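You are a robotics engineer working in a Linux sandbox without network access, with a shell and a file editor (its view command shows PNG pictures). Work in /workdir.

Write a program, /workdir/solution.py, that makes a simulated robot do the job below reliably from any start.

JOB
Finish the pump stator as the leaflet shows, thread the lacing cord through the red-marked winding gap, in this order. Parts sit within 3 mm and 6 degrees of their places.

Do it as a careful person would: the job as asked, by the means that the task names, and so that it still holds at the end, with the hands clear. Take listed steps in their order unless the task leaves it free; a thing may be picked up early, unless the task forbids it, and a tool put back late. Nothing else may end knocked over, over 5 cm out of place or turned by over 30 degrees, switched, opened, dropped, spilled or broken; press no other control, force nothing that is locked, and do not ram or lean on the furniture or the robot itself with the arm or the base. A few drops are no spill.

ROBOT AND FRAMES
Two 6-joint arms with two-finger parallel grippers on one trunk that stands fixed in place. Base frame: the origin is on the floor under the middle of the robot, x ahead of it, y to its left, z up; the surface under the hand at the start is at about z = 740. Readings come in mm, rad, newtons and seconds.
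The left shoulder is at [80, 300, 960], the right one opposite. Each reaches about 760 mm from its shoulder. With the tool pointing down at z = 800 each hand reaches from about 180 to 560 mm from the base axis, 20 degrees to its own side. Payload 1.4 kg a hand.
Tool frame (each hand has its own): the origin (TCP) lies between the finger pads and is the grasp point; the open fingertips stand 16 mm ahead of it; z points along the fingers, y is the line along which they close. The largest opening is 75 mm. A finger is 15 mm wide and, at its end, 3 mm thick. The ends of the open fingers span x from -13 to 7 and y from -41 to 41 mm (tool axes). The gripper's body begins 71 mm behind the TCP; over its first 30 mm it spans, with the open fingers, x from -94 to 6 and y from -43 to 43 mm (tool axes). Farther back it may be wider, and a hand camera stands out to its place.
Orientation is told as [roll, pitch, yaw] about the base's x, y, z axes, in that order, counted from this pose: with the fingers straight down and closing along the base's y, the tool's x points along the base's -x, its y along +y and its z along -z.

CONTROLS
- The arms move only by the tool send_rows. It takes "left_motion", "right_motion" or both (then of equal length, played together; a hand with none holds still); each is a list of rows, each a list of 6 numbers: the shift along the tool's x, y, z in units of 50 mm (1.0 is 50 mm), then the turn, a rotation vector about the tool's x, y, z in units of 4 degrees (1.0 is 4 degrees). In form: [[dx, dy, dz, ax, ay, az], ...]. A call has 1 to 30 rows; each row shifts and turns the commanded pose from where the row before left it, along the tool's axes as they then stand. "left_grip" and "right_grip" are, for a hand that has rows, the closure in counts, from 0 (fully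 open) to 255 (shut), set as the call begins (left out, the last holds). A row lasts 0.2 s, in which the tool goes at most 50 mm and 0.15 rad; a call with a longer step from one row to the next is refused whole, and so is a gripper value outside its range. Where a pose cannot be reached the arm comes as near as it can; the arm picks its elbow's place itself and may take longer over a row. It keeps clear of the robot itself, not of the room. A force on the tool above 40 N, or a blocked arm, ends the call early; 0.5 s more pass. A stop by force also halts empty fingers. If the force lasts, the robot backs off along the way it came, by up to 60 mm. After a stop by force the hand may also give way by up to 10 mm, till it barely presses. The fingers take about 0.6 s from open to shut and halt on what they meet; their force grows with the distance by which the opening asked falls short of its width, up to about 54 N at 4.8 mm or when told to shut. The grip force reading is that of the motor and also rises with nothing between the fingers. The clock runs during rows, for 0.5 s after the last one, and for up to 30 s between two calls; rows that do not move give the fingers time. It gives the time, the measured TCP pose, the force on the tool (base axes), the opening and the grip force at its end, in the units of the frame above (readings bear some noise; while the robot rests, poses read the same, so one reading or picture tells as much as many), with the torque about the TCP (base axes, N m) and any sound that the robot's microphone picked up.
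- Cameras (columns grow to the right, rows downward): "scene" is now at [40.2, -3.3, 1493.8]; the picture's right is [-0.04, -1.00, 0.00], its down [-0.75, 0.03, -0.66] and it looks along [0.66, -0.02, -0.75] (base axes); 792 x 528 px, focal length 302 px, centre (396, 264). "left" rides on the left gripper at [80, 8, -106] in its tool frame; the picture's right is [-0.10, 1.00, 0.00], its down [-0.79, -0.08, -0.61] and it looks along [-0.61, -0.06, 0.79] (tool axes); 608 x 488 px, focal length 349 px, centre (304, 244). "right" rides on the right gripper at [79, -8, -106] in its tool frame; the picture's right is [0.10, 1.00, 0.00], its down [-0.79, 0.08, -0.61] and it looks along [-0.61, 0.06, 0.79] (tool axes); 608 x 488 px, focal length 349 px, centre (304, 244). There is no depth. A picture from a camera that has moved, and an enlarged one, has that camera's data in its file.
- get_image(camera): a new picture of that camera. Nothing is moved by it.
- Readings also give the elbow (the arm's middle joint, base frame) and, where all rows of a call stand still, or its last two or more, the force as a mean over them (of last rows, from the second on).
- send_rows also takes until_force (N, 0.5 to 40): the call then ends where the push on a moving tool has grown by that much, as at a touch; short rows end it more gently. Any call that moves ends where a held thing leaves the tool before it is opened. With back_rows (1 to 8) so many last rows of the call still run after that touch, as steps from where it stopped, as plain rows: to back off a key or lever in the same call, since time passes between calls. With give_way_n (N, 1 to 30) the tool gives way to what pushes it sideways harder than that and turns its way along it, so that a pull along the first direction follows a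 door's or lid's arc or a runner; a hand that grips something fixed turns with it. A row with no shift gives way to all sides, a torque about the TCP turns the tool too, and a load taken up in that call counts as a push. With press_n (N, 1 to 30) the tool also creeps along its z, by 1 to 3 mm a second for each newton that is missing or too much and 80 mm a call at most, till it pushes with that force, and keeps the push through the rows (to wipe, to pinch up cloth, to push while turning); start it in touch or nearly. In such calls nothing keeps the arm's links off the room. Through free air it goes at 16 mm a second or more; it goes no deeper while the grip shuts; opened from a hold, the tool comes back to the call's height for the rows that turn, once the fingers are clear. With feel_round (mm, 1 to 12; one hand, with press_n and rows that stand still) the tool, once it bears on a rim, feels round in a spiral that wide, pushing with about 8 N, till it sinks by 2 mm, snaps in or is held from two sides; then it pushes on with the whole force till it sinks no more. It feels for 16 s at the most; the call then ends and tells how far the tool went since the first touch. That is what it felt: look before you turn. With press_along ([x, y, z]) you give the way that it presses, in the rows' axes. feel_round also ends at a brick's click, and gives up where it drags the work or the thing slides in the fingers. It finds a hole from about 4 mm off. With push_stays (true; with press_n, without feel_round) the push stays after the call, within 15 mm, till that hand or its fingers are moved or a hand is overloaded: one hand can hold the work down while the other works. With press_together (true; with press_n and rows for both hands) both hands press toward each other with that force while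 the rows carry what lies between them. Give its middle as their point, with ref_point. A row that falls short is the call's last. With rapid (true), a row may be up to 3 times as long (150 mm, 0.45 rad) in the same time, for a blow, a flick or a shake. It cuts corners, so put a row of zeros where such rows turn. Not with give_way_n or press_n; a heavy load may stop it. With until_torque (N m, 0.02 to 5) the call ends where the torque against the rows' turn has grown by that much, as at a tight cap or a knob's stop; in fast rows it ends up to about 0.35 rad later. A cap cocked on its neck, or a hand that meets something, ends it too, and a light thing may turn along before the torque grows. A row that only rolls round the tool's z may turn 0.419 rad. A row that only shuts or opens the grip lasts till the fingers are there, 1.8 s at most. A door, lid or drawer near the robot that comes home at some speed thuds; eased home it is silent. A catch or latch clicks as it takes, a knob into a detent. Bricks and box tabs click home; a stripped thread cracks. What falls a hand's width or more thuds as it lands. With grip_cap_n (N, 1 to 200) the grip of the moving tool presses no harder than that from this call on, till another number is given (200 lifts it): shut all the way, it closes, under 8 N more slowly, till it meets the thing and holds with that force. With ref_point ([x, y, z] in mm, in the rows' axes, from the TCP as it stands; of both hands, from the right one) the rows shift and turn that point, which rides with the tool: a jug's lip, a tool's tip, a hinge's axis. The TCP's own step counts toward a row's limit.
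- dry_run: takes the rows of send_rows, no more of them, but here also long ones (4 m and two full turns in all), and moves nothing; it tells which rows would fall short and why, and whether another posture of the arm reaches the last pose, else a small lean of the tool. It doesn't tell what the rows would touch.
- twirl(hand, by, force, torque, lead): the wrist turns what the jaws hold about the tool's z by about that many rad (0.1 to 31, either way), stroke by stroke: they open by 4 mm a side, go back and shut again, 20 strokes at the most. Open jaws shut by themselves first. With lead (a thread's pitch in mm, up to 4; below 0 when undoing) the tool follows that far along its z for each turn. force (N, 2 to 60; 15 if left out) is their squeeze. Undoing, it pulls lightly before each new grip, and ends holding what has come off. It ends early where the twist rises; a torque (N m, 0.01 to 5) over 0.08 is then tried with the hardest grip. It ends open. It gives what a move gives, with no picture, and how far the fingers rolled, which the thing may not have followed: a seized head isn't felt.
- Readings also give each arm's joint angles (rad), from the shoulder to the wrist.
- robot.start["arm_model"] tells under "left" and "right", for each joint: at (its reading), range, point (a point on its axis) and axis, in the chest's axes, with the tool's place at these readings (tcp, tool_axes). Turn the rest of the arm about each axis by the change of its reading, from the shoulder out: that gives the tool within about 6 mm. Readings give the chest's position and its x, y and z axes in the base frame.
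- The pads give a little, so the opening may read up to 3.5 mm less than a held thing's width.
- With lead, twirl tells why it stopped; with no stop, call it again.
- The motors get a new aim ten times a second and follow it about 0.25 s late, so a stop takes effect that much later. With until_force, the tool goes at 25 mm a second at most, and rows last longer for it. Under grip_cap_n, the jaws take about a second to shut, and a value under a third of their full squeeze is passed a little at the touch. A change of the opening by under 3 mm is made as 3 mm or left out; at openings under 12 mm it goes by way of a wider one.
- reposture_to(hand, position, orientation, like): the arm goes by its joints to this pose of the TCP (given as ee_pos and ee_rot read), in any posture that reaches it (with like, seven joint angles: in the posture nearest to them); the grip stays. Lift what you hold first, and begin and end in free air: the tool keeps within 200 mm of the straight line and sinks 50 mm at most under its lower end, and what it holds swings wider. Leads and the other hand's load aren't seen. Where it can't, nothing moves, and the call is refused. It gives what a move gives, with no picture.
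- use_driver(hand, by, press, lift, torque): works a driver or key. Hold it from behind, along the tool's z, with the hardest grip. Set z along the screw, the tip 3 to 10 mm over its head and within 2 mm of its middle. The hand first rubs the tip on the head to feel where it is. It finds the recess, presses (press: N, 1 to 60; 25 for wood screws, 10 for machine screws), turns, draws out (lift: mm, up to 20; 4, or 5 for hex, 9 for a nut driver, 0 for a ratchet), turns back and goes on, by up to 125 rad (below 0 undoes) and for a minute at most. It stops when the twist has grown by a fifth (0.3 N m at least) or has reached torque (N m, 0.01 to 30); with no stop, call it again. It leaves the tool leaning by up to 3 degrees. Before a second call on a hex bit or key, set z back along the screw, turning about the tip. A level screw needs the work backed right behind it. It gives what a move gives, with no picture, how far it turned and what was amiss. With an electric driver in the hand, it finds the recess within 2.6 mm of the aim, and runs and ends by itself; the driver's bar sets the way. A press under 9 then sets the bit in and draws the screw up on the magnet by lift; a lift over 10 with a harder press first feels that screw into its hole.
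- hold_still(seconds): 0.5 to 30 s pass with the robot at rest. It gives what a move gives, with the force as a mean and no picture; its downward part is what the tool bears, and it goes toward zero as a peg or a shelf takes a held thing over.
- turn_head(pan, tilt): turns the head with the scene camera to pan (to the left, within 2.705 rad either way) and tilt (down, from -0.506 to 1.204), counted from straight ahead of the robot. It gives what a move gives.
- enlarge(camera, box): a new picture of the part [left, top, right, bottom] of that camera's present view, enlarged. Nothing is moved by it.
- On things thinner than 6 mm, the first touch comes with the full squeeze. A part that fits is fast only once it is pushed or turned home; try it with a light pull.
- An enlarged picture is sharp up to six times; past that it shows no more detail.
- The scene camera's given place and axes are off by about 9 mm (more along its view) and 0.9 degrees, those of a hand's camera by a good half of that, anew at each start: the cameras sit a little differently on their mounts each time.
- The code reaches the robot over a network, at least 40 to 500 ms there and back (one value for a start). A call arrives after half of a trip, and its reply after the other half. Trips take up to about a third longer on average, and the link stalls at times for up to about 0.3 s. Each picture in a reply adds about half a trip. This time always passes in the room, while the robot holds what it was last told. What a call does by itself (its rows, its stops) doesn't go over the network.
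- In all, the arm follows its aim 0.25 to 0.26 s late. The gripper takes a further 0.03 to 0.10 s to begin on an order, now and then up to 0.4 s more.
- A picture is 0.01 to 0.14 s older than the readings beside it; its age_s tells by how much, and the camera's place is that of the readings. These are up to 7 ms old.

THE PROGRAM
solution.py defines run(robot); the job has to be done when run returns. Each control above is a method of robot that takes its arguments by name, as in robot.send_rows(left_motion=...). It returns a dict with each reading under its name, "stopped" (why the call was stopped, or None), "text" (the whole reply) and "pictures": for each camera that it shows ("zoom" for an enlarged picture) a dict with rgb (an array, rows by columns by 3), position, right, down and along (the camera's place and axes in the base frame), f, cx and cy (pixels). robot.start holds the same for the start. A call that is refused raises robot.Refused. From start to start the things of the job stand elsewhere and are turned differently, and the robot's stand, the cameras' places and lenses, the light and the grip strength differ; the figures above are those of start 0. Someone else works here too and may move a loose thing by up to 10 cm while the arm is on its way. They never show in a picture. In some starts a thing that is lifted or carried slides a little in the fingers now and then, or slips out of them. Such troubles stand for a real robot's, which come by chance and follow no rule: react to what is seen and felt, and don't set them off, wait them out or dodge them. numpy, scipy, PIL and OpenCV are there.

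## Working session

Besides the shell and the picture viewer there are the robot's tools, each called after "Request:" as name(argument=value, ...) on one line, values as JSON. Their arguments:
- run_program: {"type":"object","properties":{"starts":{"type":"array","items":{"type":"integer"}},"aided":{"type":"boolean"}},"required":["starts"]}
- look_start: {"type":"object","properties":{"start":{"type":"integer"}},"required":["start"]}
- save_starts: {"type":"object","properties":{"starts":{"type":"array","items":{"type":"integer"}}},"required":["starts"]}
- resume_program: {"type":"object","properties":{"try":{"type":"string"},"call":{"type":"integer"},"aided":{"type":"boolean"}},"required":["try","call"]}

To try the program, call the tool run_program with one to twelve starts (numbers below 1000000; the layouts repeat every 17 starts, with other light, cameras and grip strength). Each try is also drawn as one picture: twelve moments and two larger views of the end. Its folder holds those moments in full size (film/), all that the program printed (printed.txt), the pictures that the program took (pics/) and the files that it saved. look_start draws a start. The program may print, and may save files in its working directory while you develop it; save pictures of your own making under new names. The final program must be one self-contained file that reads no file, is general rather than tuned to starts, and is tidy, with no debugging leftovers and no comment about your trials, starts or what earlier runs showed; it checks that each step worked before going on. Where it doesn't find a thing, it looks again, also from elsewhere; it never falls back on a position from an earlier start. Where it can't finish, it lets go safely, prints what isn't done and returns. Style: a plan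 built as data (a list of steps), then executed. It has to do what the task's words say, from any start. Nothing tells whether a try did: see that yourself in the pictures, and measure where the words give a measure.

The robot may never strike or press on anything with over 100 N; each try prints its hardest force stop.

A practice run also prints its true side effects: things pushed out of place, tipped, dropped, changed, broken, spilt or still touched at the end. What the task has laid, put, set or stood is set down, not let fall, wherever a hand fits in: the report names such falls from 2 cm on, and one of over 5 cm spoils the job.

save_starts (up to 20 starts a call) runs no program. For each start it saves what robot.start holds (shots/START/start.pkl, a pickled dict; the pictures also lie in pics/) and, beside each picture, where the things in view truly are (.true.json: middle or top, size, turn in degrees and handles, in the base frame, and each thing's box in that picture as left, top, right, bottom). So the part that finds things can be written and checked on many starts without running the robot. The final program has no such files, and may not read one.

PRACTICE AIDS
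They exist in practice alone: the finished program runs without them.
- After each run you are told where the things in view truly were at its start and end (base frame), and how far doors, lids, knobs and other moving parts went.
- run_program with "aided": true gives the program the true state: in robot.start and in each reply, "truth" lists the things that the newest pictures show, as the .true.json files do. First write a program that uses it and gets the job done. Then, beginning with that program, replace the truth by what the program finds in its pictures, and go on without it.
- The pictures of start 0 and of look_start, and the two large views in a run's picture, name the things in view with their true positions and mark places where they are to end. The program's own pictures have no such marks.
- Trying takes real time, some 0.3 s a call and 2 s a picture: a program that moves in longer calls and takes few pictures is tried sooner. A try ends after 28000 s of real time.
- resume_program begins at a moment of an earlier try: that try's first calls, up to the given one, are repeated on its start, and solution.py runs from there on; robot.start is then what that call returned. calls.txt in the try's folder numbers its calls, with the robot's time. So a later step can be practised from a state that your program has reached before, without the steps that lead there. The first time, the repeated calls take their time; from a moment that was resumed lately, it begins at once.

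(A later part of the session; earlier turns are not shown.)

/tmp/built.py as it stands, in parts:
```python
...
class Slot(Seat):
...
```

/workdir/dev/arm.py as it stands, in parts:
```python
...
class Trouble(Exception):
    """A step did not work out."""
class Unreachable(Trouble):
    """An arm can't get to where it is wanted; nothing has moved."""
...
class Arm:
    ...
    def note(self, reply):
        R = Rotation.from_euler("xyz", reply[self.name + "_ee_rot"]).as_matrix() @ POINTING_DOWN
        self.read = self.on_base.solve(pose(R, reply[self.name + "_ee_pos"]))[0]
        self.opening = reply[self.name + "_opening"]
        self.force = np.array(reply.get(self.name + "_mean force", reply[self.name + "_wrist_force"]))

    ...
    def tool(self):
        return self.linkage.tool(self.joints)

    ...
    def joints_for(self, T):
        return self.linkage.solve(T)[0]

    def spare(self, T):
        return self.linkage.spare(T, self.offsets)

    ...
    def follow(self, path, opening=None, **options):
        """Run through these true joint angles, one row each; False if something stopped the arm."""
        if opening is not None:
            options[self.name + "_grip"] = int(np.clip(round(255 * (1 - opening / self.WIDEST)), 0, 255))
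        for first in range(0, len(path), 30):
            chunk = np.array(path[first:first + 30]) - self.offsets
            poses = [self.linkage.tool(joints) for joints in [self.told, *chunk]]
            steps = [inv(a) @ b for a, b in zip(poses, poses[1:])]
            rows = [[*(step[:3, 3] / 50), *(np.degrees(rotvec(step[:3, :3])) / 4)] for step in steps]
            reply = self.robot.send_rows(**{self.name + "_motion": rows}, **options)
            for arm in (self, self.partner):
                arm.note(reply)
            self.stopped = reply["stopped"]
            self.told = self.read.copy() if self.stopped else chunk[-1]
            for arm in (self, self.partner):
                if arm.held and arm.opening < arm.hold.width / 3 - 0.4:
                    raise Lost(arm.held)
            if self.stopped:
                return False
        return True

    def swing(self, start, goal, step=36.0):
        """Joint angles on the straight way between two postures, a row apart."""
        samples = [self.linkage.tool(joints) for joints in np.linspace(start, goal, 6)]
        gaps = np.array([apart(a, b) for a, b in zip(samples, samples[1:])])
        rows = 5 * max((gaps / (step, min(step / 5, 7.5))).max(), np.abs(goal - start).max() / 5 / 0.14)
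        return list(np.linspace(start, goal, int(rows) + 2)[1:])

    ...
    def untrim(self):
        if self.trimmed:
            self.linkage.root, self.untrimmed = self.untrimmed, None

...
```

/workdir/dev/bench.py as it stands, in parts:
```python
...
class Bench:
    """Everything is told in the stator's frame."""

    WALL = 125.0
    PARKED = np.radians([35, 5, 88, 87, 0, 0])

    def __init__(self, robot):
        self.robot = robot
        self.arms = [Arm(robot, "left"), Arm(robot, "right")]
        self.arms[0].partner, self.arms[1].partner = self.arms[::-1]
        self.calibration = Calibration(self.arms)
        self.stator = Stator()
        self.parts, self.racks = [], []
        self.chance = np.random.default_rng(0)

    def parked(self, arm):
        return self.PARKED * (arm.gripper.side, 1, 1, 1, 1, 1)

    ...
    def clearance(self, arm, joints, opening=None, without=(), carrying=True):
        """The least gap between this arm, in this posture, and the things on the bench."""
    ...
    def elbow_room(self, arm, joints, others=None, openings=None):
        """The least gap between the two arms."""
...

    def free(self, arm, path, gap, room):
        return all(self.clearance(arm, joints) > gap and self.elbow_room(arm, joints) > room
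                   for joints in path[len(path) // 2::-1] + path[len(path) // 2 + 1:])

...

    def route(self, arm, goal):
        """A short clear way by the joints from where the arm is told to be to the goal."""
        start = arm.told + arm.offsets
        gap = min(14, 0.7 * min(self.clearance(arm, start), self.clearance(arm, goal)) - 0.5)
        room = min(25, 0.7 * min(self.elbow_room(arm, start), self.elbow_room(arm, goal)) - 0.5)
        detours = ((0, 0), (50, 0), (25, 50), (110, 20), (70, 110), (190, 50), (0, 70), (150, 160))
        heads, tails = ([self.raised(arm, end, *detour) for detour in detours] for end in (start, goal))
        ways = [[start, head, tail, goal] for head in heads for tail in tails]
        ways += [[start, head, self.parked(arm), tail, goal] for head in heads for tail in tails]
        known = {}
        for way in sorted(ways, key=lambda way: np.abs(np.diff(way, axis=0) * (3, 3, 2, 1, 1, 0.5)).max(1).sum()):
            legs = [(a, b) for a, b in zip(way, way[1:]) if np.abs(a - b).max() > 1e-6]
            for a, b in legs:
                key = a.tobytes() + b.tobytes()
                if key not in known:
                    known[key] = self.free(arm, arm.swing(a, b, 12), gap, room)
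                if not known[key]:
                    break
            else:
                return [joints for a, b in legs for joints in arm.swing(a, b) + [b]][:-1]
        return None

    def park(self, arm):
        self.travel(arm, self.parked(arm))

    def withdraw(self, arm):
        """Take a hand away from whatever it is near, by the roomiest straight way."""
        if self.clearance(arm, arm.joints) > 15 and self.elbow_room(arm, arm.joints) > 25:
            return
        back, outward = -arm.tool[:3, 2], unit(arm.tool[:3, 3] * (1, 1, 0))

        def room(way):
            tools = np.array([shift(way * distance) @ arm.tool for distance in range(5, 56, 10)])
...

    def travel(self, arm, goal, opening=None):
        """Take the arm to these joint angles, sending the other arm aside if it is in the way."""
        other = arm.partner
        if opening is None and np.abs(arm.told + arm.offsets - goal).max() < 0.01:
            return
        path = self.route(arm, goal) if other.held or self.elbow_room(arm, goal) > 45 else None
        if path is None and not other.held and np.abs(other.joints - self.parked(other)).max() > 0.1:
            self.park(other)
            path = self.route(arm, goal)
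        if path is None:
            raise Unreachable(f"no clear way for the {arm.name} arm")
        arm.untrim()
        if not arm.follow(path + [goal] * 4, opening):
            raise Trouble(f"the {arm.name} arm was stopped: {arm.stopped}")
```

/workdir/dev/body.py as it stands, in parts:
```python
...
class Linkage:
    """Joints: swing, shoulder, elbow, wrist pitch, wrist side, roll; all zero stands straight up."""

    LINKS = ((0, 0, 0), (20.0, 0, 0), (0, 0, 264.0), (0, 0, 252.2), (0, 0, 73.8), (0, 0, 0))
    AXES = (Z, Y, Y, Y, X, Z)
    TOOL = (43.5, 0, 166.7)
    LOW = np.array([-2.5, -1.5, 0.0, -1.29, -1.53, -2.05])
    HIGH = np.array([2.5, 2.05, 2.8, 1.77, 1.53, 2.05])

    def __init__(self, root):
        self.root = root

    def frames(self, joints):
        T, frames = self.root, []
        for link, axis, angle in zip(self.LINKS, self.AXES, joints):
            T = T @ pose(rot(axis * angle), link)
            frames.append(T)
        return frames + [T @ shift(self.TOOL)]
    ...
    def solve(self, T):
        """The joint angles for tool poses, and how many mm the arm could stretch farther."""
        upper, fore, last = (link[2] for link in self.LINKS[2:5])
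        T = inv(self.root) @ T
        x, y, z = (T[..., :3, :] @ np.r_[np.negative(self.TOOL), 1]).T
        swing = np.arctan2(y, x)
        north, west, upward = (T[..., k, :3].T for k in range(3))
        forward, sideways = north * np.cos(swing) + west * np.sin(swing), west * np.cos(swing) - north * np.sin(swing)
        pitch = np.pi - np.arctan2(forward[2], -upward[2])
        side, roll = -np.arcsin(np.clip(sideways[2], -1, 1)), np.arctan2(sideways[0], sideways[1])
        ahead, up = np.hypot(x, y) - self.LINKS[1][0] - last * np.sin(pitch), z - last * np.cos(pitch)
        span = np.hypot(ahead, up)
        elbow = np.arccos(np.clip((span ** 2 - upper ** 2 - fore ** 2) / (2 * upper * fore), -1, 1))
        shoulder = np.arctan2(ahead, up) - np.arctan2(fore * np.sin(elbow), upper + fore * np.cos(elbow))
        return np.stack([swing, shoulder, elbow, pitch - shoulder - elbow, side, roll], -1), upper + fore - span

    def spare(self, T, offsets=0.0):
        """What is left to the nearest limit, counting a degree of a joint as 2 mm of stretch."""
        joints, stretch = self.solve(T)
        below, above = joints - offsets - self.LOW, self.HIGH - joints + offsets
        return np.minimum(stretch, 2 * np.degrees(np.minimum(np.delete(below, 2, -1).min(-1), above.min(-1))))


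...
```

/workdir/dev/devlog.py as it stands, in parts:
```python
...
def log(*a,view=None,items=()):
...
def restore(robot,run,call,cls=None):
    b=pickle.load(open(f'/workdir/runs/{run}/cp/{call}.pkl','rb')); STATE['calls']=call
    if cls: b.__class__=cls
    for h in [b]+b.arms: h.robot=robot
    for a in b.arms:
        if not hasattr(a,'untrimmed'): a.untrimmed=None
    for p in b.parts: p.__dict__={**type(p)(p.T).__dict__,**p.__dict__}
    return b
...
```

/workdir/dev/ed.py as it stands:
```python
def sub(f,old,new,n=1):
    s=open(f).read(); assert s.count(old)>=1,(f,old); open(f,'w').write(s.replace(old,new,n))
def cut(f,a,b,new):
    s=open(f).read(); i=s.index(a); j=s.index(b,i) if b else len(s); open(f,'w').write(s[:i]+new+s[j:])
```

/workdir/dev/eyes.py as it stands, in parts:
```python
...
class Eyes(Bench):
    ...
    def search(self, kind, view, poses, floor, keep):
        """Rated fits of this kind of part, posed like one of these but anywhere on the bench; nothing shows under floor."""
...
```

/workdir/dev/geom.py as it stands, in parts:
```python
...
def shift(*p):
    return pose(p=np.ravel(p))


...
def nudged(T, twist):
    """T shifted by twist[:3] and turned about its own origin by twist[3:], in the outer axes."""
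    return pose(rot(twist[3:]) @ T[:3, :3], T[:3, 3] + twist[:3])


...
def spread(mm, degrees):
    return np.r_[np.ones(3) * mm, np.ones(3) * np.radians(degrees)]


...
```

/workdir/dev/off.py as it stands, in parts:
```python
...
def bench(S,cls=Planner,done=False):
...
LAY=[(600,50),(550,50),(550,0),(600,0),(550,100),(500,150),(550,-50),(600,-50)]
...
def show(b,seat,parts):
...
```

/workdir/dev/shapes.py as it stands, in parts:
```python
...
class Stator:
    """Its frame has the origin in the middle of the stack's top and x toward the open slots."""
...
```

```bash
cd /workdir/dev; cat > /tmp/ch.py <<'E'
from off import *
for k,S in enumerate(LAY):
    b=bench(S); print('layout',k,S)
    parts=[p for p in b.parts if isinstance(p,Wedge)]
    for a in Stator.OPEN_SLOTS[::-1]:
        seat=Slot(a); c=show(b,seat,[p for p in parts if not p.seated])
        if c: c.part.T,c.part.seated=seat.T,True
E
./py /tmp/ch.py 2>&1 | grep -v " chain " | cut -c1-190
```

```text
layout 0 (600, 50)
slot wedge at 56.25 degrees        y=140 [('l', 5), ('r', 35), ('l', 29), ('r', 7)] [28, 9, 8] cost 3 lift 33 lean 0 tilt 59 gap 3.5 spare 31 | pick gap 13.0 spare 109 hc 0.0 3.8s
slot wedge at 33.75 degrees        y=176 [('l', 9)] [] cost 12 lift 36 lean 0 tilt 65 gap 4.4 spare 25 | pick gap 13.1 spare 74 hc 3.0 0.4s
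slot wedge at 11.25 degrees        y=212 [('l', 6)] [] cost 3 lift 33 lean 0 tilt 56 gap 3.7 spare 49 | pick gap 13.0 spare 95 hc 0.8 0.4s
slot wedge at -11.25 degrees       y=248 [('l', 5)] [] cost 3 lift 33 lean 0 tilt 53 gap 3.9 spare 59 | pick gap 13.0 spare 99 hc 0.0 0.3s
slot wedge at -33.75 degrees       y=284 [('l', 5)] [] cost 3 lift 33 lean 0 tilt 53 gap 3.9 spare 61 | pick gap 13.0 spare 100 hc 0.0 0.3s
slot wedge at -56.25 degrees       y=320 [('l', 5)] [] cost 3 lift 33 lean 0 tilt 53 gap 3.9 spare 46 | pick gap 30.0 spare 102 hc 0.0 0.3s
layout 1 (550, 50)
slot wedge at 56.25 degrees        y=140 [('r', 9)] [] cost 12 lift 36 lean 0 tilt 65 gap 4.4 spare 92 | pick gap 13.1 spare 24 hc 3.0 0.4s
slot wedge at 33.75 degrees        y=176 [('l', 6)] [] cost 3 lift 33 lean 0 tilt 56 gap 3.7 spare 41 | pick gap 13.0 spare 73 hc 0.8 0.6s
slot wedge at 11.25 degrees        y=212 [('l', 5)] [] cost 3 lift 33 lean 0 tilt 53 gap 3.9 spare 79 | pick gap 13.0 spare 75 hc 0.0 0.6s
slot wedge at -11.25 degrees       y=248 [('l', 5)] [] cost 3 lift 33 lean 0 tilt 53 gap 3.9 spare 101 | pick gap 13.0 spare 73 hc 0.0 0.5s
slot wedge at -33.75 degrees       y=284 [('l', 5)] [] cost 3 lift 33 lean 0 tilt 53 gap 3.9 spare 106 | pick gap 13.0 spare 74 hc 0.0 0.4s
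slot wedge at -56.25 degrees       y=320 [('l', 5)] [] cost 3 lift 33 lean 0 tilt 53 gap 3.9 spare 92 | pick gap 30.0 spare 77 hc 0.0 0.4s
layout 2 (550, 0)
slot wedge at 56.25 degrees        y=140 [('r', 5)] [] cost 3 lift 33 lean 0 tilt 53 gap 3.9 spare 76 | pick gap 13.0 spare 39 hc 0.0 0.3s
slot wedge at 33.75 degrees        y=176 [('r', 7)] [] cost 3 lift 33 lean 0 tilt 59 gap 3.5 spare 109 | pick gap 13.1 spare 23 hc 1.5 0.4s
slot wedge at 11.25 degrees        y=212 [('l', 5)] [] cost 3 lift 33 lean 0 tilt 53 gap 3.9 spare 48 | pick gap 13.0 spare 81 hc 0.0 0.6s
slot wedge at -11.25 degrees       y=248 [('l', 5)] [] cost 3 lift 33 lean 0 tilt 53 gap 3.9 spare 74 | pick gap 13.0 spare 76 hc 0.0 0.6s
slot wedge at -33.75 degrees       y=284 [('l', 5)] [] cost 3 lift 33 lean 0 tilt 53 gap 3.9 spare 82 | pick gap 13.0 spare 74 hc 0.0 0.3s
slot wedge at -56.25 degrees       y=320 [('l', 5)] [] cost 3 lift 33 lean 0 tilt 53 gap 3.9 spare 72 | pick gap 30.0 spare 74 hc 0.0 0.3s
layout 3 (600, 0)
slot wedge at 56.25 degrees        y=140 [('r', 7)] [] cost 3 lift 33 lean 0 tilt 59 gap 3.5 spare 52 | pick gap 13.1 spare 27 hc 1.5 0.3s
slot wedge at 33.75 degrees        y=176 [('r', 9)] [] cost 12 lift 36 lean 0 tilt 65 gap 4.4 spare 85 | pick gap 13.1 spare 11 hc 3.0 0.4s
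slot wedge at 11.25 degrees        y=212 [('l', 8)] [] cost 4 lift 33 lean 0 tilt 62 gap 3.1 spare 38 | pick gap 13.1 spare 88 hc 2.2 0.5s
slot wedge at -11.25 degrees       y=248 [('l', 6)] [] cost 3 lift 33 lean 0 tilt 56 gap 3.7 spare 45 | pick gap 13.0 spare 96 hc 0.8 0.4s
slot wedge at -33.75 degrees       y=284 [('l', 6)] [] cost 3 lift 33 lean 0 tilt 56 gap 3.7 spare 51 | pick gap 13.0 spare 94 hc 0.8 0.3s
slot wedge at -56.25 degrees       y=320 [('l', 6)] [] cost 3 lift 33 lean 0 tilt 56 gap 3.7 spare 38 | pick gap 30.0 spare 94 hc 0.8 0.3s
layout 4 (550, 100)
slot wedge at 56.25 degrees        y=140 [('l', 5), ('r', 35), ('l', 29), ('r', 7)] [28, 9, 8] cost 3 lift 33 lean 0 tilt 59 gap 3.5 spare 47 | pick gap 13.0 spare 77 hc 0.0 4.3s
slot wedge at 33.75 degrees        y=176 [('l', 5)] [] cost 3 lift 33 lean 0 tilt 53 gap 3.9 spare 67 | pick gap 13.0 spare 74 hc 0.0 0.6s
slot wedge at 11.25 degrees        y=212 [('l', 5)] [] cost 3 lift 33 lean 0 tilt 53 gap 3.9 spare 106 | pick gap 13.0 spare 73 hc 0.0 0.5s
slot wedge at -11.25 degrees       y=248 [('l', 5)] [] cost 3 lift 33 lean 0 tilt 53 gap 3.9 spare 124 | pick gap 13.0 spare 75 hc 0.0 0.4s
slot wedge at -33.75 degrees       y=284 [('l', 5)] [] cost 3 lift 33 lean 0 tilt 53 gap 3.9 spare 125 | pick gap 13.0 spare 79 hc 0.0 0.4s
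slot wedge at -56.25 degrees       y=320 [('l', 5)] [] cost 3 lift 33 lean 0 tilt 53 gap 3.9 spare 107 | pick gap 30.0 spare 84 hc 0.0 0.4s
layout 5 (500, 150)
slot wedge at 56.25 degrees        y=248 [('l', 5)] [] cost 3 lift 33 lean 0 tilt 53 gap 3.9 spare 67 | pick gap 13.0 spare 57 hc 0.0 0.6s
slot wedge at 33.75 degrees        y=284 [('l', 5)] [] cost 3 lift 33 lean 0 tilt 53 gap 3.9 spare 87 | pick gap 13.0 spare 64 hc 0.0 0.6s
slot wedge at 11.25 degrees        y=320 [('l', 5)] [] cost 3 lift 33 lean 0 tilt 53 gap 3.9 spare 119 | pick gap 30.0 spare 74 hc 0.0 0.4s
slot wedge at -11.25 degrees       y=212 [('l', 5)] [] cost 3 lift 33 lean 0 tilt 53 gap 3.9 spare 119 | pick gap 13.0 spare 52 hc 0.0 0.4s
slot wedge at -33.75 degrees       y=176 [('l', 5)] [] cost 3 lift 33 lean 0 tilt 53 gap 3.9 spare 120 | pick gap 13.0 spare 50 hc 0.0 0.4s
slot wedge at -56.25 degrees       y=140 [('l', 5)] [] cost 3 lift 33 lean 0 tilt 53 gap 3.9 spare 110 | pick gap 30.0 spare 49 hc 0.0 0.4s
layout 6 (550, -50)
slot wedge at 56.25 degrees        y=140 [('r', 5)] [] cost 3 lift 33 lean 0 tilt 53 gap 3.9 spare 95 | pick gap 13.0 spare 81 hc 0.0 0.4s
slot wedge at 33.75 degrees        y=176 [('r', 5)] [] cost 3 lift 33 lean 0 tilt 53 gap 3.9 spare 110 | pick gap 13.0 spare 51 hc 0.0 0.4s
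slot wedge at 11.25 degrees        y=212 [('r', 6)] [] cost 3 lift 33 lean 0 tilt 56 gap 3.7 spare 117 | pick gap 13.0 spare 28 hc 0.8 0.5s
slot wedge at -11.25 degrees       y=248 [('l', 5)] [] cost 3 lift 33 lean 0 tilt 53 gap 3.9 spare 44 | pick gap 13.0 spare 83 hc 0.0 0.6s
slot wedge at -33.75 degrees       y=284 [('l', 5)] [] cost 3 lift 33 lean 0 tilt 53 gap 3.9 spare 54 | pick gap 13.0 spare 78 hc 0.0 0.5s
slot wedge at -56.25 degrees       y=320 [('l', 5)] [] cost 3 lift 33 lean 0 tilt 53 gap 3.9 spare 47 | pick gap 30.0 spare 74 hc 0.0 0.3s
layout 7 (600, -50)
slot wedge at 56.25 degrees        y=140 [('r', 5)] [] cost 3 lift 33 lean 0 tilt 53 gap 3.9 spare 49 | pick gap 13.0 spare 50 hc 0.0 0.3s
slot wedge at 33.75 degrees        y=176 [('r', 6)] [] cost 3 lift 33 lean 0 tilt 56 gap 3.7 spare 76 | pick gap 13.0 spare 30 hc 0.8 0.3s
slot wedge at 11.25 degrees        y=212 [('r', 9)] [] cost 12 lift 36 lean 0 tilt 65 gap 4.4 spare 104 | pick gap 13.1 spare 23 hc 3.0 0.4s
slot wedge at -11.25 degrees       y=248 [('l', 8)] [] cost 4 lift 33 lean 0 tilt 62 gap 3.1 spare 36 | pick gap 13.1 spare 90 hc 2.2 0.5s
slot wedge at -33.75 degrees       y=284 [('l', 7)] [] cost 3 lift 33 lean 0 tilt 59 gap 3.5 spare 36 | pick gap 13.1 spare 92 hc 1.5 0.3s
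slot wedge at -56.25 degrees       y=320 [('l', 8)] [] cost 4 lift 33 lean 0 tilt 62 gap 3.1 spare 36 | pick gap 30.0 spare 83 hc 2.2 0.2s
```

```bash
cd /workdir/dev; ./lg 024_start34 "===== 5" 40 200; echo; ./lg 024_start46 "===== 5" 22 200; grep -n "send_rows" /workdir/runs/024_start34/calls.txt | sed -n 28,36p | cut -c1-250
```

```text
  115 c40 t91 ===== 5 slot wedge at 56.25 degrees cpu 25 MB 141 
  115 c40 t91 CHECKPOINT 40 step 5 
  126 c40 t91 chain 87.25 [('left', 5), ('right', 35), ('left', 29), ('right', 7)] 33.00 
  126 c40 t91 vantage left 1.00 1 [-133.47  -80.47   83.17] 
  133 c42 t115 look left slot wedge 0.88 75 [ 1.09 -0.62 -1.76  0.02 -0.29 -0.35] [2.1  1.28 0.9 ] [ov12]
  137 c45 t121 look left slot wedge 1.00 81 [ 2.9   3.47 -0.18  0.76 -1.27  1.3 ] [1.46 0.16 0.14] [ov13]
  142 c48 t128 closed 8.00 [-0.18  0.64 -0.38  0.19  0.29  0.15] [-1.23  0.3   0.54] 
  146 c50 t131 held slot wedge 0.99 113 [-1.79 -0.37 -0.68 -0.34  1.29 -0.05] [ov14]
  146 c50 t131 chain 87.25 [('left', 64), ('right', 35), ('left', 29), ('right', 7)] 33.00 
  156 c52 t138 held slot wedge 1.00 114 [-1.97 -0.21 -0.61 -0.2   1.2   0.28] [ov15]
  156 c52 t138 CHECKPOINT 52 meeting 
  162 c52 t138 vantage right 0.77 4 [-23.79 -94.43 218.37] 
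  171 c54 t149 look right slot wedge 0.97 77 [ 4.91  0.73  0.61  0.56 -0.43  1.75] [0.25 1.43 3.66] [ov16]
  180 c55 t156 TEXT ["right hand out of reach, approached as far as the arm can: row 17 (row 17: the arm would meet the robot's body; short by 12.0 mm and 0.122 rad)"] 
  181 c56 t157 TEXT ["right hand out of reach, approached as far as the arm can: row 1 (row 1: the arm would meet the robot's body; short by 4.0 mm and 0.0 rad)"] 
  182 c57 t158 TEXT ["right hand out of reach, approached as far as the arm can: row 1 (row 1: the arm would meet the robot's body; short by 12.0 mm and 0.0 rad)"] 
  183 c58 t159 TEXT ["right hand out of reach, approached as far as the arm can: row 1 (row 1: the arm would meet the robot's body; short by 12.0 mm and 0.0 rad)"] 
  184 c59 t160 TEXT ["right hand out of reach, approached as far as the arm can: row 1 (row 1: the arm would meet the robot's body; short by 12.0 mm and 0.0 rad)"] 
  185 c60 t161 TEXT ["right hand out of reach, approached as far as the arm can: row 1 (row 1: the arm would meet the robot's body; short by 11.0 mm and 0.0 rad)"] 
  186 c61 t162 TEXT ["right hand out of reach, approached as far as the arm can: row 1 (row 1: the arm would meet the robot's body; short by 11.0 mm and 0.0 rad)"] 
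  187 c62 t162 look right slot wedge 0.99 93 [-0.65 -0.24  0.4  -0.16  0.42  0.2 ] [0.44 0.7  0.98] [ov17]
  190 c63 t166 TEXT ['right hand out of reach, approached as far as the arm can: row 11 (row 11: joint 4 at its end (1 is at the shoulder); short by 12.0 mm and 0.0 rad)'] 
  193 c64 t170 TEXT ["right hand out of reach, approached as far as the arm can: row 12 (row 12: the arm would meet the robot's body; short by 10.0 mm and 0.0 rad)"] 
  194 c65 t171 TEXT ["right hand out of reach, approached as far as the arm can: row 1 (row 1: the arm would meet the robot's body; short by 11.0 mm and 0.0 rad)"] 
  195 c66 t172 TEXT ["right hand out of reach, approached as far as the arm can: row 1 (row 1: the arm would meet the robot's body; short by 11.0 mm and 0.0 rad)"] 
  196 c67 t173 TEXT ["right hand out of reach, approached as far as the arm can: row 1 (row 1: the arm would meet the robot's body; short by 11.0 mm and 0.0 rad)"] 
  197 c68 t174 TEXT ["right hand out of reach, approached as far as the arm can: row 1 (row 1: the arm would meet the robot's body; short by 11.0 mm and 0.0 rad)"] 
  199 c69 t176 closed 0.00 [ 23.89  60.89 -16.95   3.47 -11.5   10.65] [-0.11 -1.44  0.61] 
  204 c72 t181 TROUBLE the fingers missed the slot wedge Traceback (most recent call last):
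arm.Trouble: the fingers missed the slot wedge
 [ov18]
  204 c72 t181 CHECKPOINT 72 trouble 
  207 c73 t185 chain 87.25 [('left', 64), ('right', 35), ('left', 29), ('right', 7)] 33.00 
  209 c74 t185 TROUBLE no clear way for the right arm Traceback (most recent call last):
arm.Unreachable: no clear way for the right arm
 [ov19]
  209 c74 t185 CHECKPOINT 74 trouble 
  209 c74 t185 chain 87.25 [('left', 64), ('right', 35), ('left', 29), ('right', 7)] 33.00 
  211 c75 t185 TROUBLE no clear way for the right arm Traceback (most recent call last):
arm.Unreachable: no clear way for the right arm

   91 c31 t82 ===== 5 slot wedge at 56.25 degrees cpu 20 MB 139 
   91 c31 t82 CHECKPOINT 31 step 5 
   99 c31 t82 chain 85.69 [('left', 4), ('right', 36), ('left', 61), ('right', 5)] 33.00 
   99 c31 t82 vantage left 1.00 1 [-133.47  -80.47   83.17] 
  105 c33 t94 look left slot wedge 0.90 76 [-0.56 -0.93 -2.63  0.53 -0.18 -0.45] [2.08 1.27 0.92] [ov12]
  109 c36 t100 look left slot wedge 1.00 81 [ 1.25  0.98  0.75  0.65 -0.84 -0.17] [1.43 0.17 0.18] [ov13]
  113 c39 t105 closed 7.60 [ 0.03 -0.6  -0.51  0.04  0.02 -0.23] [-0.98  0.05  0.95] 
  117 c41 t108 held slot wedge 1.00 111 [-0.35  0.61 -0.39  0.76  0.17 -0.31] [ov14]
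  118 c41 t108 chain 84.94 [('left', 64), ('right', 36), ('left', 61), ('right', 5)] 33.00 
  126 c43 t114 held slot wedge 0.99 110 [-0.51  0.49 -0.34  0.56  0.08  0.06] [ov15]
  126 c43 t114 CHECKPOINT 43 meeting 
  131 c43 t114 vantage right 0.73 1 [  14.51 -186.68  147.88] 
  138 c45 t120 look right slot wedge 0.99 88 [-1.49  2.21  3.41  0.75  0.26  0.19] [0.77 2.91 2.53] [ov16]
  140 c46 t120 TROUBLE no clear way for the right arm Traceback (most recent call last):
arm.Unreachable: no clear way for the right arm
 [ov17]
  140 c46 t120 CHECKPOINT 46 trouble 
  141 c46 t120 chain 84.94 [('left', 64), ('right', 36), ('left', 61), ('right', 5)] 33.00 
  142 c47 t120 held slot wedge 1.00 110 [-0.52  0.36 -0.32  0.46  0.1   0.05] [ov18]
  142 c47 t120 CHECKPOINT 47 meeting 
  145 c47 t120 no vantage right 
  148 c48 t120 TROUBLE the right camera has no place to look from Traceback (most recent call last):
58:58 159.1 s send_rows
59:59 160.2 s send_rows
60:60 161.4 s send_rows
61:61 162.5 s send_rows
63:63 166.4 s send_rows
64:64 169.7 s send_rows
65:65 170.9 s send_rows
66:66 172.0 s send_rows
67:67 173.1 s send_rows
```

```bash
cd /workdir/runs; python3 - <<'E'
import re,collections
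for s in (41,42,45,50):
    step=0; out=collections.defaultdict(list)
    for l in open(f'024_start{s}/log.txt'):
        w=l.split()
        if '=====' in l: step=int(w[4])
        if step>10 and len(w)>5:
            if w[3]=='watched':
                v=[float(x) for x in re.search(r'\[([^\]]*)\]',l).group(1).split()]
                out[step].append(f"W{w[4][1:]}/{w[5]}/{sum(x*x for x in v[:3])**.5:.0f}")
            if w[3]=='held':
                m=re.search(r'(\d\.\d\d) (\d+) \[',l); out[step].append(f"h{m.group(1)[1:] if m.group(1)[0]=='0' else '1'}")
            if w[3]=='SEATED': out[step].append(f"S{w[4]}/{w[5]}")
    for k,v in out.items():
        if k<19: print(s,k,' '.join(v)[:230])
E
```

```text
41 11 h.12 h.07 h.14
41 14 h.72 h.83 h.79 h.81 h.77 h.88 h.81 h.80 h.83 h.79 h.97 h.81 h.80 h.81 h.77 h.77 h.80 h.77 h.74 h.85 S0.65/72
41 15 h.78 h.71 W.00/64/5 h.70 W.96/66/2 h.71 W.98/65/2 h.99 W.98/65/1 h.97 W.00/66/1 h.92 W.88/58/2 h.97 W.64/43/2 S0.63/140
41 16 h.82 h.90 W.00/65/7 h.90 W.73/48/4 h.90 W.00/66/4 h.89 W.00/66/2 h.89 W.00/68/1 h.89 W.00/69/1 h.86 h.90 W.00/68/1 h.90 W.00/68/1 h.89 W.00/68/0 h.86 W.00/70/0 h.81 W.99/69/2 S0.73/169
41 18 h.47 h.50 W.94/34/1 h.47 W.89/85/1 h.40 W.94/102/1 h.36 W.88/71/1 h.33 W.83/44/1 S0.62/61
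42 11 h.61 h.89 h.88 h.81 W.70/97/1 h.71 W.99/138/1 h.71 W.99/137/0 h.85 W.00/69/0 h.82 W.00/70/0 S0.80/106 S0.91/147
42 12 h.78 h.65 h.41 h.77 h.95 h.75 W.98/126/2 h.49 W.94/119/2 h.46 W.79/100/1 h.53 W.90/52/2 h.63 W.90/47/2 S0.66/94 S0.72/118
42 13 h.55 h.62 W.91/113/0 h.67 W.85/106/1 h.93 W.93/115/1 h.97 W.77/40/1 h1 W.78/35/1 S0.75/126
42 14 h.96 h.91 W.00/61/3 h.97 W.99/66/1 h.97 W.00/69/1 h.99 W.00/68/1 h.99 W.00/68/0 h.96 W.79/53/0 S0.87/197
42 15 h.95 h.99 W.00/65/2 h.97 W.92/66/0 h.96 W.91/62/0 h1 W.96/66/0 h.96 W.96/66/0 h.97 W.94/67/0 h.99 W.94/64/1 h.97 W.94/64/1 h.99 W.79/57/2 S0.75/171
42 16 h1 h.89 W.00/60/2 h.97 W.98/64/1 h.99 W.00/66/1 h.96 W.00/66/0 h.96 W.98/64/2 h.96 W.00/66/0 h.87 W.00/65/1 h.93 W.00/64/2 S0.83/184
42 18 h.67 h.72 W.75/81/2 h.22 W.64/68/1 h.58 W.66/70/1 h.71 W.64/68/0 h.65 W.65/68/1 h.39 W.66/69/0 h.50 W.64/69/1 h.24 W.63/64/3 h.17 W.54/13/1 S0.58/54
45 11 h.31 h.93 h.69 h.71 W.97/128/3 h.62 W.98/129/0 h.57 W.94/121/1 h.85 W.86/113/2 h.79 W.92/60/1 h.79 W.94/60/1 S0.78/102 S0.63/105
45 12 h.72 h.91 W.99/131/1 h.87 W.93/117/2 h.91 W.82/103/2 h.90 W.00/52/3 h.71 W.96/45/2 S0.82/133
45 13 h.99 h.91 W.76/85/1 h.63 W.87/108/0 h.75 W.92/113/1 h.27 W.00/54/1 h.40 W.78/35/2 S0.79/128
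45 14 h.92 h.99 W.00/62/3 h.99 W.00/68/0 h.99 W.00/68/0 h.99 W.00/67/0 h1 W.00/69/0 h.96 W.72/48/1 S0.69/156
45 15 h1 h.94 W.00/62/1 h.88 W.98/62/1 h.89 W.98/60/1 h.92 W.98/62/0 h.82 W.97/61/1 h.78 W.92/60/1 h.83 W.82/56/0 S0.71/159
45 16 h.98 h.99 W.00/62/2 h.82 W.00/67/1 h.84 W.00/69/0 h.83 W.00/67/1 h.86 W.00/68/1 h.80 h.83 W.00/69/0 h.84 W.00/68/1 h.86 W.00/68/1 h.87 W.99/66/1 S0.79/181
45 18 h.60 h.55 W.97/59/2 h.60 W.96/102/0 h.70 W.95/100/1 h.70 W.91/78/1 h.70 W.83/19/1 S0.85/63
50 11 h.21 h.25 h.51 h.96 W.93/101/3 h.83 W.97/104/2 h.77 W.85/91/2 h.75 W.95/39/2 h.80 W.00/41/2 S0.84/143
50 14 h1 h.99 h1 h1 h1 h1 h1 h1 h1 h1 h1 h1 h1 h1 h1 h.97 h1 S0.85/94
50 15 h.96 h.84 W.96/53/2 h.94 W.00/55/2 h.93 W.00/58/1 h.90 W.00/57/0 h.91 W.90/52/1 S0.88/192
50 16 h1 h.96 W.00/67/1 h.96 W.00/63/2 h.99 W.00/65/1 h1 W.00/67/1 h.83 W.98/63/1 S0.75/174
```

```bash
cd /workdir/dev; mkdir -p bak/c7 && cp *.py bak/c7/; cat > /tmp/e.py <<'E'
from ed import *
# trunk
sub('body.py','''    HIGH = np.array([2.5, 2.05, 2.8, 1.77, 1.53, 2.05])
''','''    HIGH = np.array([2.5, 2.05, 2.8, 1.77, 1.53, 2.05])
    TRUNK = 70.0
''')
sub('body.py','''and how many mm the arm could stretch farther."""''','''and how many mm the wrist could go farther out or nearer to the trunk."""''')
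sub('body.py','''        return np.stack([swing, shoulder, elbow, pitch - shoulder - elbow, side, roll], -1), upper + fore - span
''','''        reach = np.minimum(upper + fore - span, np.minimum(x, x - last * np.sin(pitch) * np.cos(swing)) - self.TRUNK)
        return np.stack([swing, shoulder, elbow, pitch - shoulder - elbow, side, roll], -1), reach
''')
sub('body.py','''counting a degree of a joint as 2 mm of stretch."""
        joints, stretch = self.solve(T)''','''counting a degree of a joint as 2 mm of reach."""
        joints, reach = self.solve(T)''')
sub('body.py','np.minimum(stretch, 2 *','np.minimum(reach, 2 *')
# out of reach
sub('arm.py','''            reply = self.robot.send_rows(**{self.name + "_motion": rows}, **options)
            for arm in (self, self.partner):
                arm.note(reply)
            self.stopped = reply["stopped"]
            self.told = self.read.copy() if self.stopped else chunk[-1]
''','''            reply = self.robot.send_rows(**{self.name + "_motion": rows}, **options)
            trailing = self.told - self.read
            for arm in (self, self.partner):
                arm.note(reply)
            self.stopped = reply["stopped"] or ("out of reach" if "out of reach" in reply["text"] else None)
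            self.told = self.read + trailing * (not reply["stopped"]) if self.stopped else chunk[-1]
''')
cut('bench.py','    def free(self, arm, path, gap, room):','    def park(self, arm):','''    def route(self, arm, goal):
        """A short clear way by the joints from where the arm is told to be to the goal, or None."""
        start = arm.told + arm.offsets
        gap = min(14, 0.7 * min(self.clearance(arm, start), self.clearance(arm, goal)) - 0.5)
        room = min(25, 0.7 * min(self.elbow_room(arm, start), self.elbow_room(arm, goal)) - 0.5)
        tools = [shift(Z * lift) @ arm.linkage.tool(end) @ shift(-Z * back) for end in (start, goal) for lift, back in self.DETOURS]
        tools = np.array(tools + [nudged(T, self.chance.normal(0, spread(35, 20))) for T in tools * 8])
        stops = np.vstack([start, goal, self.parked(arm), arm.joints_for(tools)[arm.spare(tools) > 2]])
        lengths = np.abs((stops[:, None] - stops) * (3, 3, 2, 1, 1, 0.5)).max(-1) + 0.3

        def free(joints):
            return self.clearance(arm, joints) > gap and self.elbow_room(arm, joints) > room

        queue, done = [(lengths[0, 1], 0, [0])], set()
        for _ in range(1500):
            while queue and queue[0][2][-1] in done:
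                heapq.heappop(queue)
            if not queue:
                break
            _, length, way = heapq.heappop(queue)
            if way[1:] and not free(stops[way[-1]]):
                done.add(way[-1])
            elif not way[1:] or all(map(free, self.chance.permutation(arm.swing(*stops[way[-2:]], 12)))):
                if way[-1] == 1:
                    log("route", way, _, gap, room)
                    return [joints for a, b in zip(stops[way], stops[way[1:]]) for joints in arm.swing(a, b) + [b]][:-1]
                done.add(way[-1])
                for k, step in enumerate(lengths[way[-1]]):
                    heapq.heappush(queue, (length + step + (k != 1) * 1.5 * lengths[k, 1], length + step, way + [k]))
        return None

''')
sub('bench.py','''    PARKED = np.radians([35, 5, 88, 87, 0, 0])
''','''    PARKED = np.radians([35, 5, 88, 87, 0, 0])
    DETOURS = ((50, 0), (25, 50), (110, 20), (70, 110), (190, 50), (0, 70), (150, 160))
''')
cut('bench.py','    def travel(self, arm, goal, opening=None):',None,'''    def travel(self, arm, goal, opening=None, insist=True):
        """Take the arm to these joint angles, sending the other arm aside if it is in the way."""
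        other = arm.partner
        if opening is None and np.abs(arm.told + arm.offsets - goal).max() < 0.01:
            return
        movable = insist and not other.held and np.abs(other.joints - self.parked(other)).max() > 0.1
        path = None if movable and self.elbow_room(arm, goal) < 45 else self.route(arm, goal)
        if path is None and movable:
            self.travel(other, self.parked(other), insist=False)
            path = self.route(arm, goal)
        if path is None:
            raise Unreachable(f"no clear way for the {arm.name} arm")
        arm.untrim()
        if not arm.follow(path + [goal] * 4, opening):
            raise Trouble(f"the {arm.name} arm was stopped: {arm.stopped}")
''')
E
./py /tmp/e.py; cat > /tmp/rt.py <<'E'
import devlog,time,traceback,builtins
devlog.STATE['offline']=True
builtins.traceback=traceback
from job import *
import glob
def last(run):
    return max(int(p.split('/')[-1][:-4]) for p in glob.glob(f'/workdir/runs/{run}/cp/*.pkl'))
for run,cp in (('024_start45',last('024_start45')),('024_start46',46),('024_start34',74),('024_start50',1297)):
    b=devlog.restore(None,run,cp,Job); print(run,cp)
    for a in b.arms:
        t=time.time(); print(a.name,np.degrees(a.joints).round(),'clear',b.clearance(a,a.joints),'room',b.elbow_room(a,a.joints),'parked',b.clearance(a,b.parked(a)),b.elbow_room(a,b.parked(a)))
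        p=b.route(a,b.parked(a)); print('  ',p and len(p),time.time()-t)
E
./py /tmp/rt.py; ./py /tmp/ch.py 2>&1 | grep -v " chain " | grep "layout\|56.25 deg" | grep -v "at -56" | cut -c1-190
```

```text
024_start45 968
left [-11.  35.  92.  29.  48. -80.] clear 30 room -16.329658810623926 parked 30 269.5709831231249
   None 1.1034557819366455
right [ 36.  56.  46.  55. -16. -35.] clear 21.89172448672876 room -16.329658810623926 parked 30 415.6915223802174
   None 1.1993381977081299
024_start46 46
left [-32.  37.  67.  74.  36. -24.] clear 30 room 30.036873590641306 parked 30 439.62049905756373
    3 c46 t0 route [0, 1] 3.80 14 20.53 
   16 0.24585938453674316
right [  6.  38.  80.  94. -45.  27.] clear 30 room 30.036873590641306 parked 30 310.72818860799225
    3 c46 t0 route [0, 1] 2.41 14 20.51 
   10 0.15187406539916992
024_start34 74
left [-27.  41.  78.  45.  63. -26.] clear 30 room 25.439100146843742 parked 30 221.54431474090723
    3 c74 t0 route [0, 1] 3.53 14 16.81 
   16 0.24658584594726562
right [ 84.  35.  94. 101.  58. -91.] clear 30 room 25.439100146843742 parked 30 276.91908568831354
   None 0.24978303909301758
024_start50 1297
left [34.  5. 88. 87. -0. -1.] clear 30 room 197.62888993942124 parked 30 199.9591392197018
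    3 c1297 t0 route [0, 1] 0.30 14 25 
   1 0.030592679977416992
right [54. 42. 75. 40. 29. 23.] clear 30 room 197.62888993942124 parked 30 573.6943851885937
    4 c1297 t0 route [0, 1] 4.97 14 25 
   20 0.2837514877319336
layout 0 (600, 50)
slot wedge at 56.25 degrees        y=140 [('l', 5), ('r', 35), ('l', 29), ('r', 7)] [28, 9, 8] cost 3 lift 33 lean 0 tilt 59 gap 3.5 spare 31 | pick gap 13.0 spare 109 hc 0.0 3.7s
layout 1 (550, 50)
slot wedge at 56.25 degrees        y=140 [('r', 9)] [] cost 12 lift 36 lean 0 tilt 65 gap 4.4 spare 92 | pick gap 13.1 spare 24 hc 3.0 0.4s
layout 2 (550, 0)
slot wedge at 56.25 degrees        y=140 [('r', 5)] [] cost 3 lift 33 lean 0 tilt 53 gap 3.9 spare 76 | pick gap 13.0 spare 39 hc 0.0 0.3s
layout 3 (600, 0)
slot wedge at 56.25 degrees        y=140 [('r', 7)] [] cost 3 lift 33 lean 0 tilt 59 gap 3.5 spare 52 | pick gap 13.1 spare 27 hc 1.5 0.3s
layout 4 (550, 100)
slot wedge at 56.25 degrees        y=140 [('l', 5), ('r', 35), ('l', 29), ('r', 7)] [28, 9, 8] cost 3 lift 33 lean 0 tilt 59 gap 3.5 spare 47 | pick gap 13.0 spare 77 hc 0.0 4.3s
layout 5 (500, 150)
slot wedge at 56.25 degrees        y=248 [('l', 5)] [] cost 3 lift 33 lean 0 tilt 53 gap 3.9 spare 67 | pick gap 13.0 spare 57 hc 0.0 0.6s
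layout 6 (550, -50)
slot wedge at 56.25 degrees        y=140 [('r', 5)] [] cost 3 lift 33 lean 0 tilt 53 gap 3.9 spare 95 | pick gap 13.0 spare 81 hc 0.0 0.4s
layout 7 (600, -50)
slot wedge at 56.25 degrees        y=140 [('r', 5)] [] cost 3 lift 33 lean 0 tilt 53 gap 3.9 spare 49 | pick gap 13.0 spare 50 hc 0.0 0.3s
```

```bash
cd /workdir/runs; grep -h "=====\|SEATED\|TRUTH" 024_start4[25]/log.txt 024_start41/log.txt 024_start50/log.txt | awk '/=====/{s=$5} /SEATED/{if(s>10)print s,$0}' | cut -c1-100 | awk '{$2="";$3="";$4="";print}' | sort -n | head -40; grep -h "examine" 024_start{36,41,42,45,50}/log.txt | wc -l
```

```text
11    SEATED 0.63 105 [ 0.03 -0.33 0.09 0.42 0.22 -1.1 ]
11    SEATED 0.78 102 [-0.71 -1.17 -0.35 0.39 10.85 -0.13]
11    SEATED 0.80 106 [-0.64 -0.49 -0.22 -0.11 10.61 -0.68]
11    SEATED 0.84 143 [ 0.84 -0.83 -0.71 1.35 -1.42 0.07]
11    SEATED 0.91 147 [-0.53 -0.39 -0.62 -0.12 1.75 0.16]
12    SEATED 0.66 94 [-1.03 0.15 -0.17 0.45 10.09 -0.54]
12    SEATED 0.72 118 [-0.05 0.66 -0. 0.35 -0.25 -0.1 ]
12    SEATED 0.82 133 [ 0.21 -0.19 -0.52 -0.04 0.3 -1.12]
13    SEATED 0.75 126 [ 0.83 -0.19 -0.19 -0.08 -1.44 0.77]
13    SEATED 0.79 128 [ 0.32 -0.28 -0.46 -0.03 0.59 -0.5 ]
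14    SEATED 0.65 72 [-0.12 -0.1 -0.73 -0.16 -0.2 0.01]
14    SEATED 0.69 156 [ 0.18 -0.17 -0.68 0.73 -0.56 0.01]
14    SEATED 0.85 94 [-0.57 -0.26 -0.81 0.13 0.25 0.19]
14    SEATED 0.87 197 [-0.29 -0.39 -0.8 0.3 -0.29 -0.04]
15    SEATED 0.63 140 [-0.73 -0.06 -0.64 0.24 0.08 -0.09]
15    SEATED 0.71 159 [-0.27 -0.72 -0.67 -0.07 0.1 -0.07]
15    SEATED 0.75 171 [ 0.08 -0.14 -0.41 0.41 0.65 -0.05]
15    SEATED 0.88 192 [-0.3 -0.19 -0.93 -0.02 0.19 0.15]
16    SEATED 0.73 169 [-0.61 -0.26 -0.83 -0.04 -0.02 -0.07]
16    SEATED 0.75 174 [-0.36 -0.63 -0.21 0.22 -0.07 -0.03]
16    SEATED 0.79 181 [-0.42 -0.4 -0.66 0.16 -0.45 -0.09]
16    SEATED 0.83 184 [-0.18 -0.83 0.03 0.16 -0.3 -0.08]
18    SEATED 0.58 54 [ 5.03 1.51 12.35 0. 3.06 -179.97]
18    SEATED 0.62 61 [ 4.95 0.62 12.35 0.1 -0.06 0.01]
18    SEATED 0.85 63 [ 5.04 1.55 11.42 -0.06 4.06 -179.95]
19    SEATED 0.58 31 [ 5.01 -0.25 -3.74 -1.29 0.01 0. ]
19    SEATED 0.73 99 [ 4.82 1.27 -1.88 0.29 -0.54 -180. ]
19    SEATED 0.80 53 [ 5.01 -1.45 -3.66 0.02 6.23 179.89]
96
```

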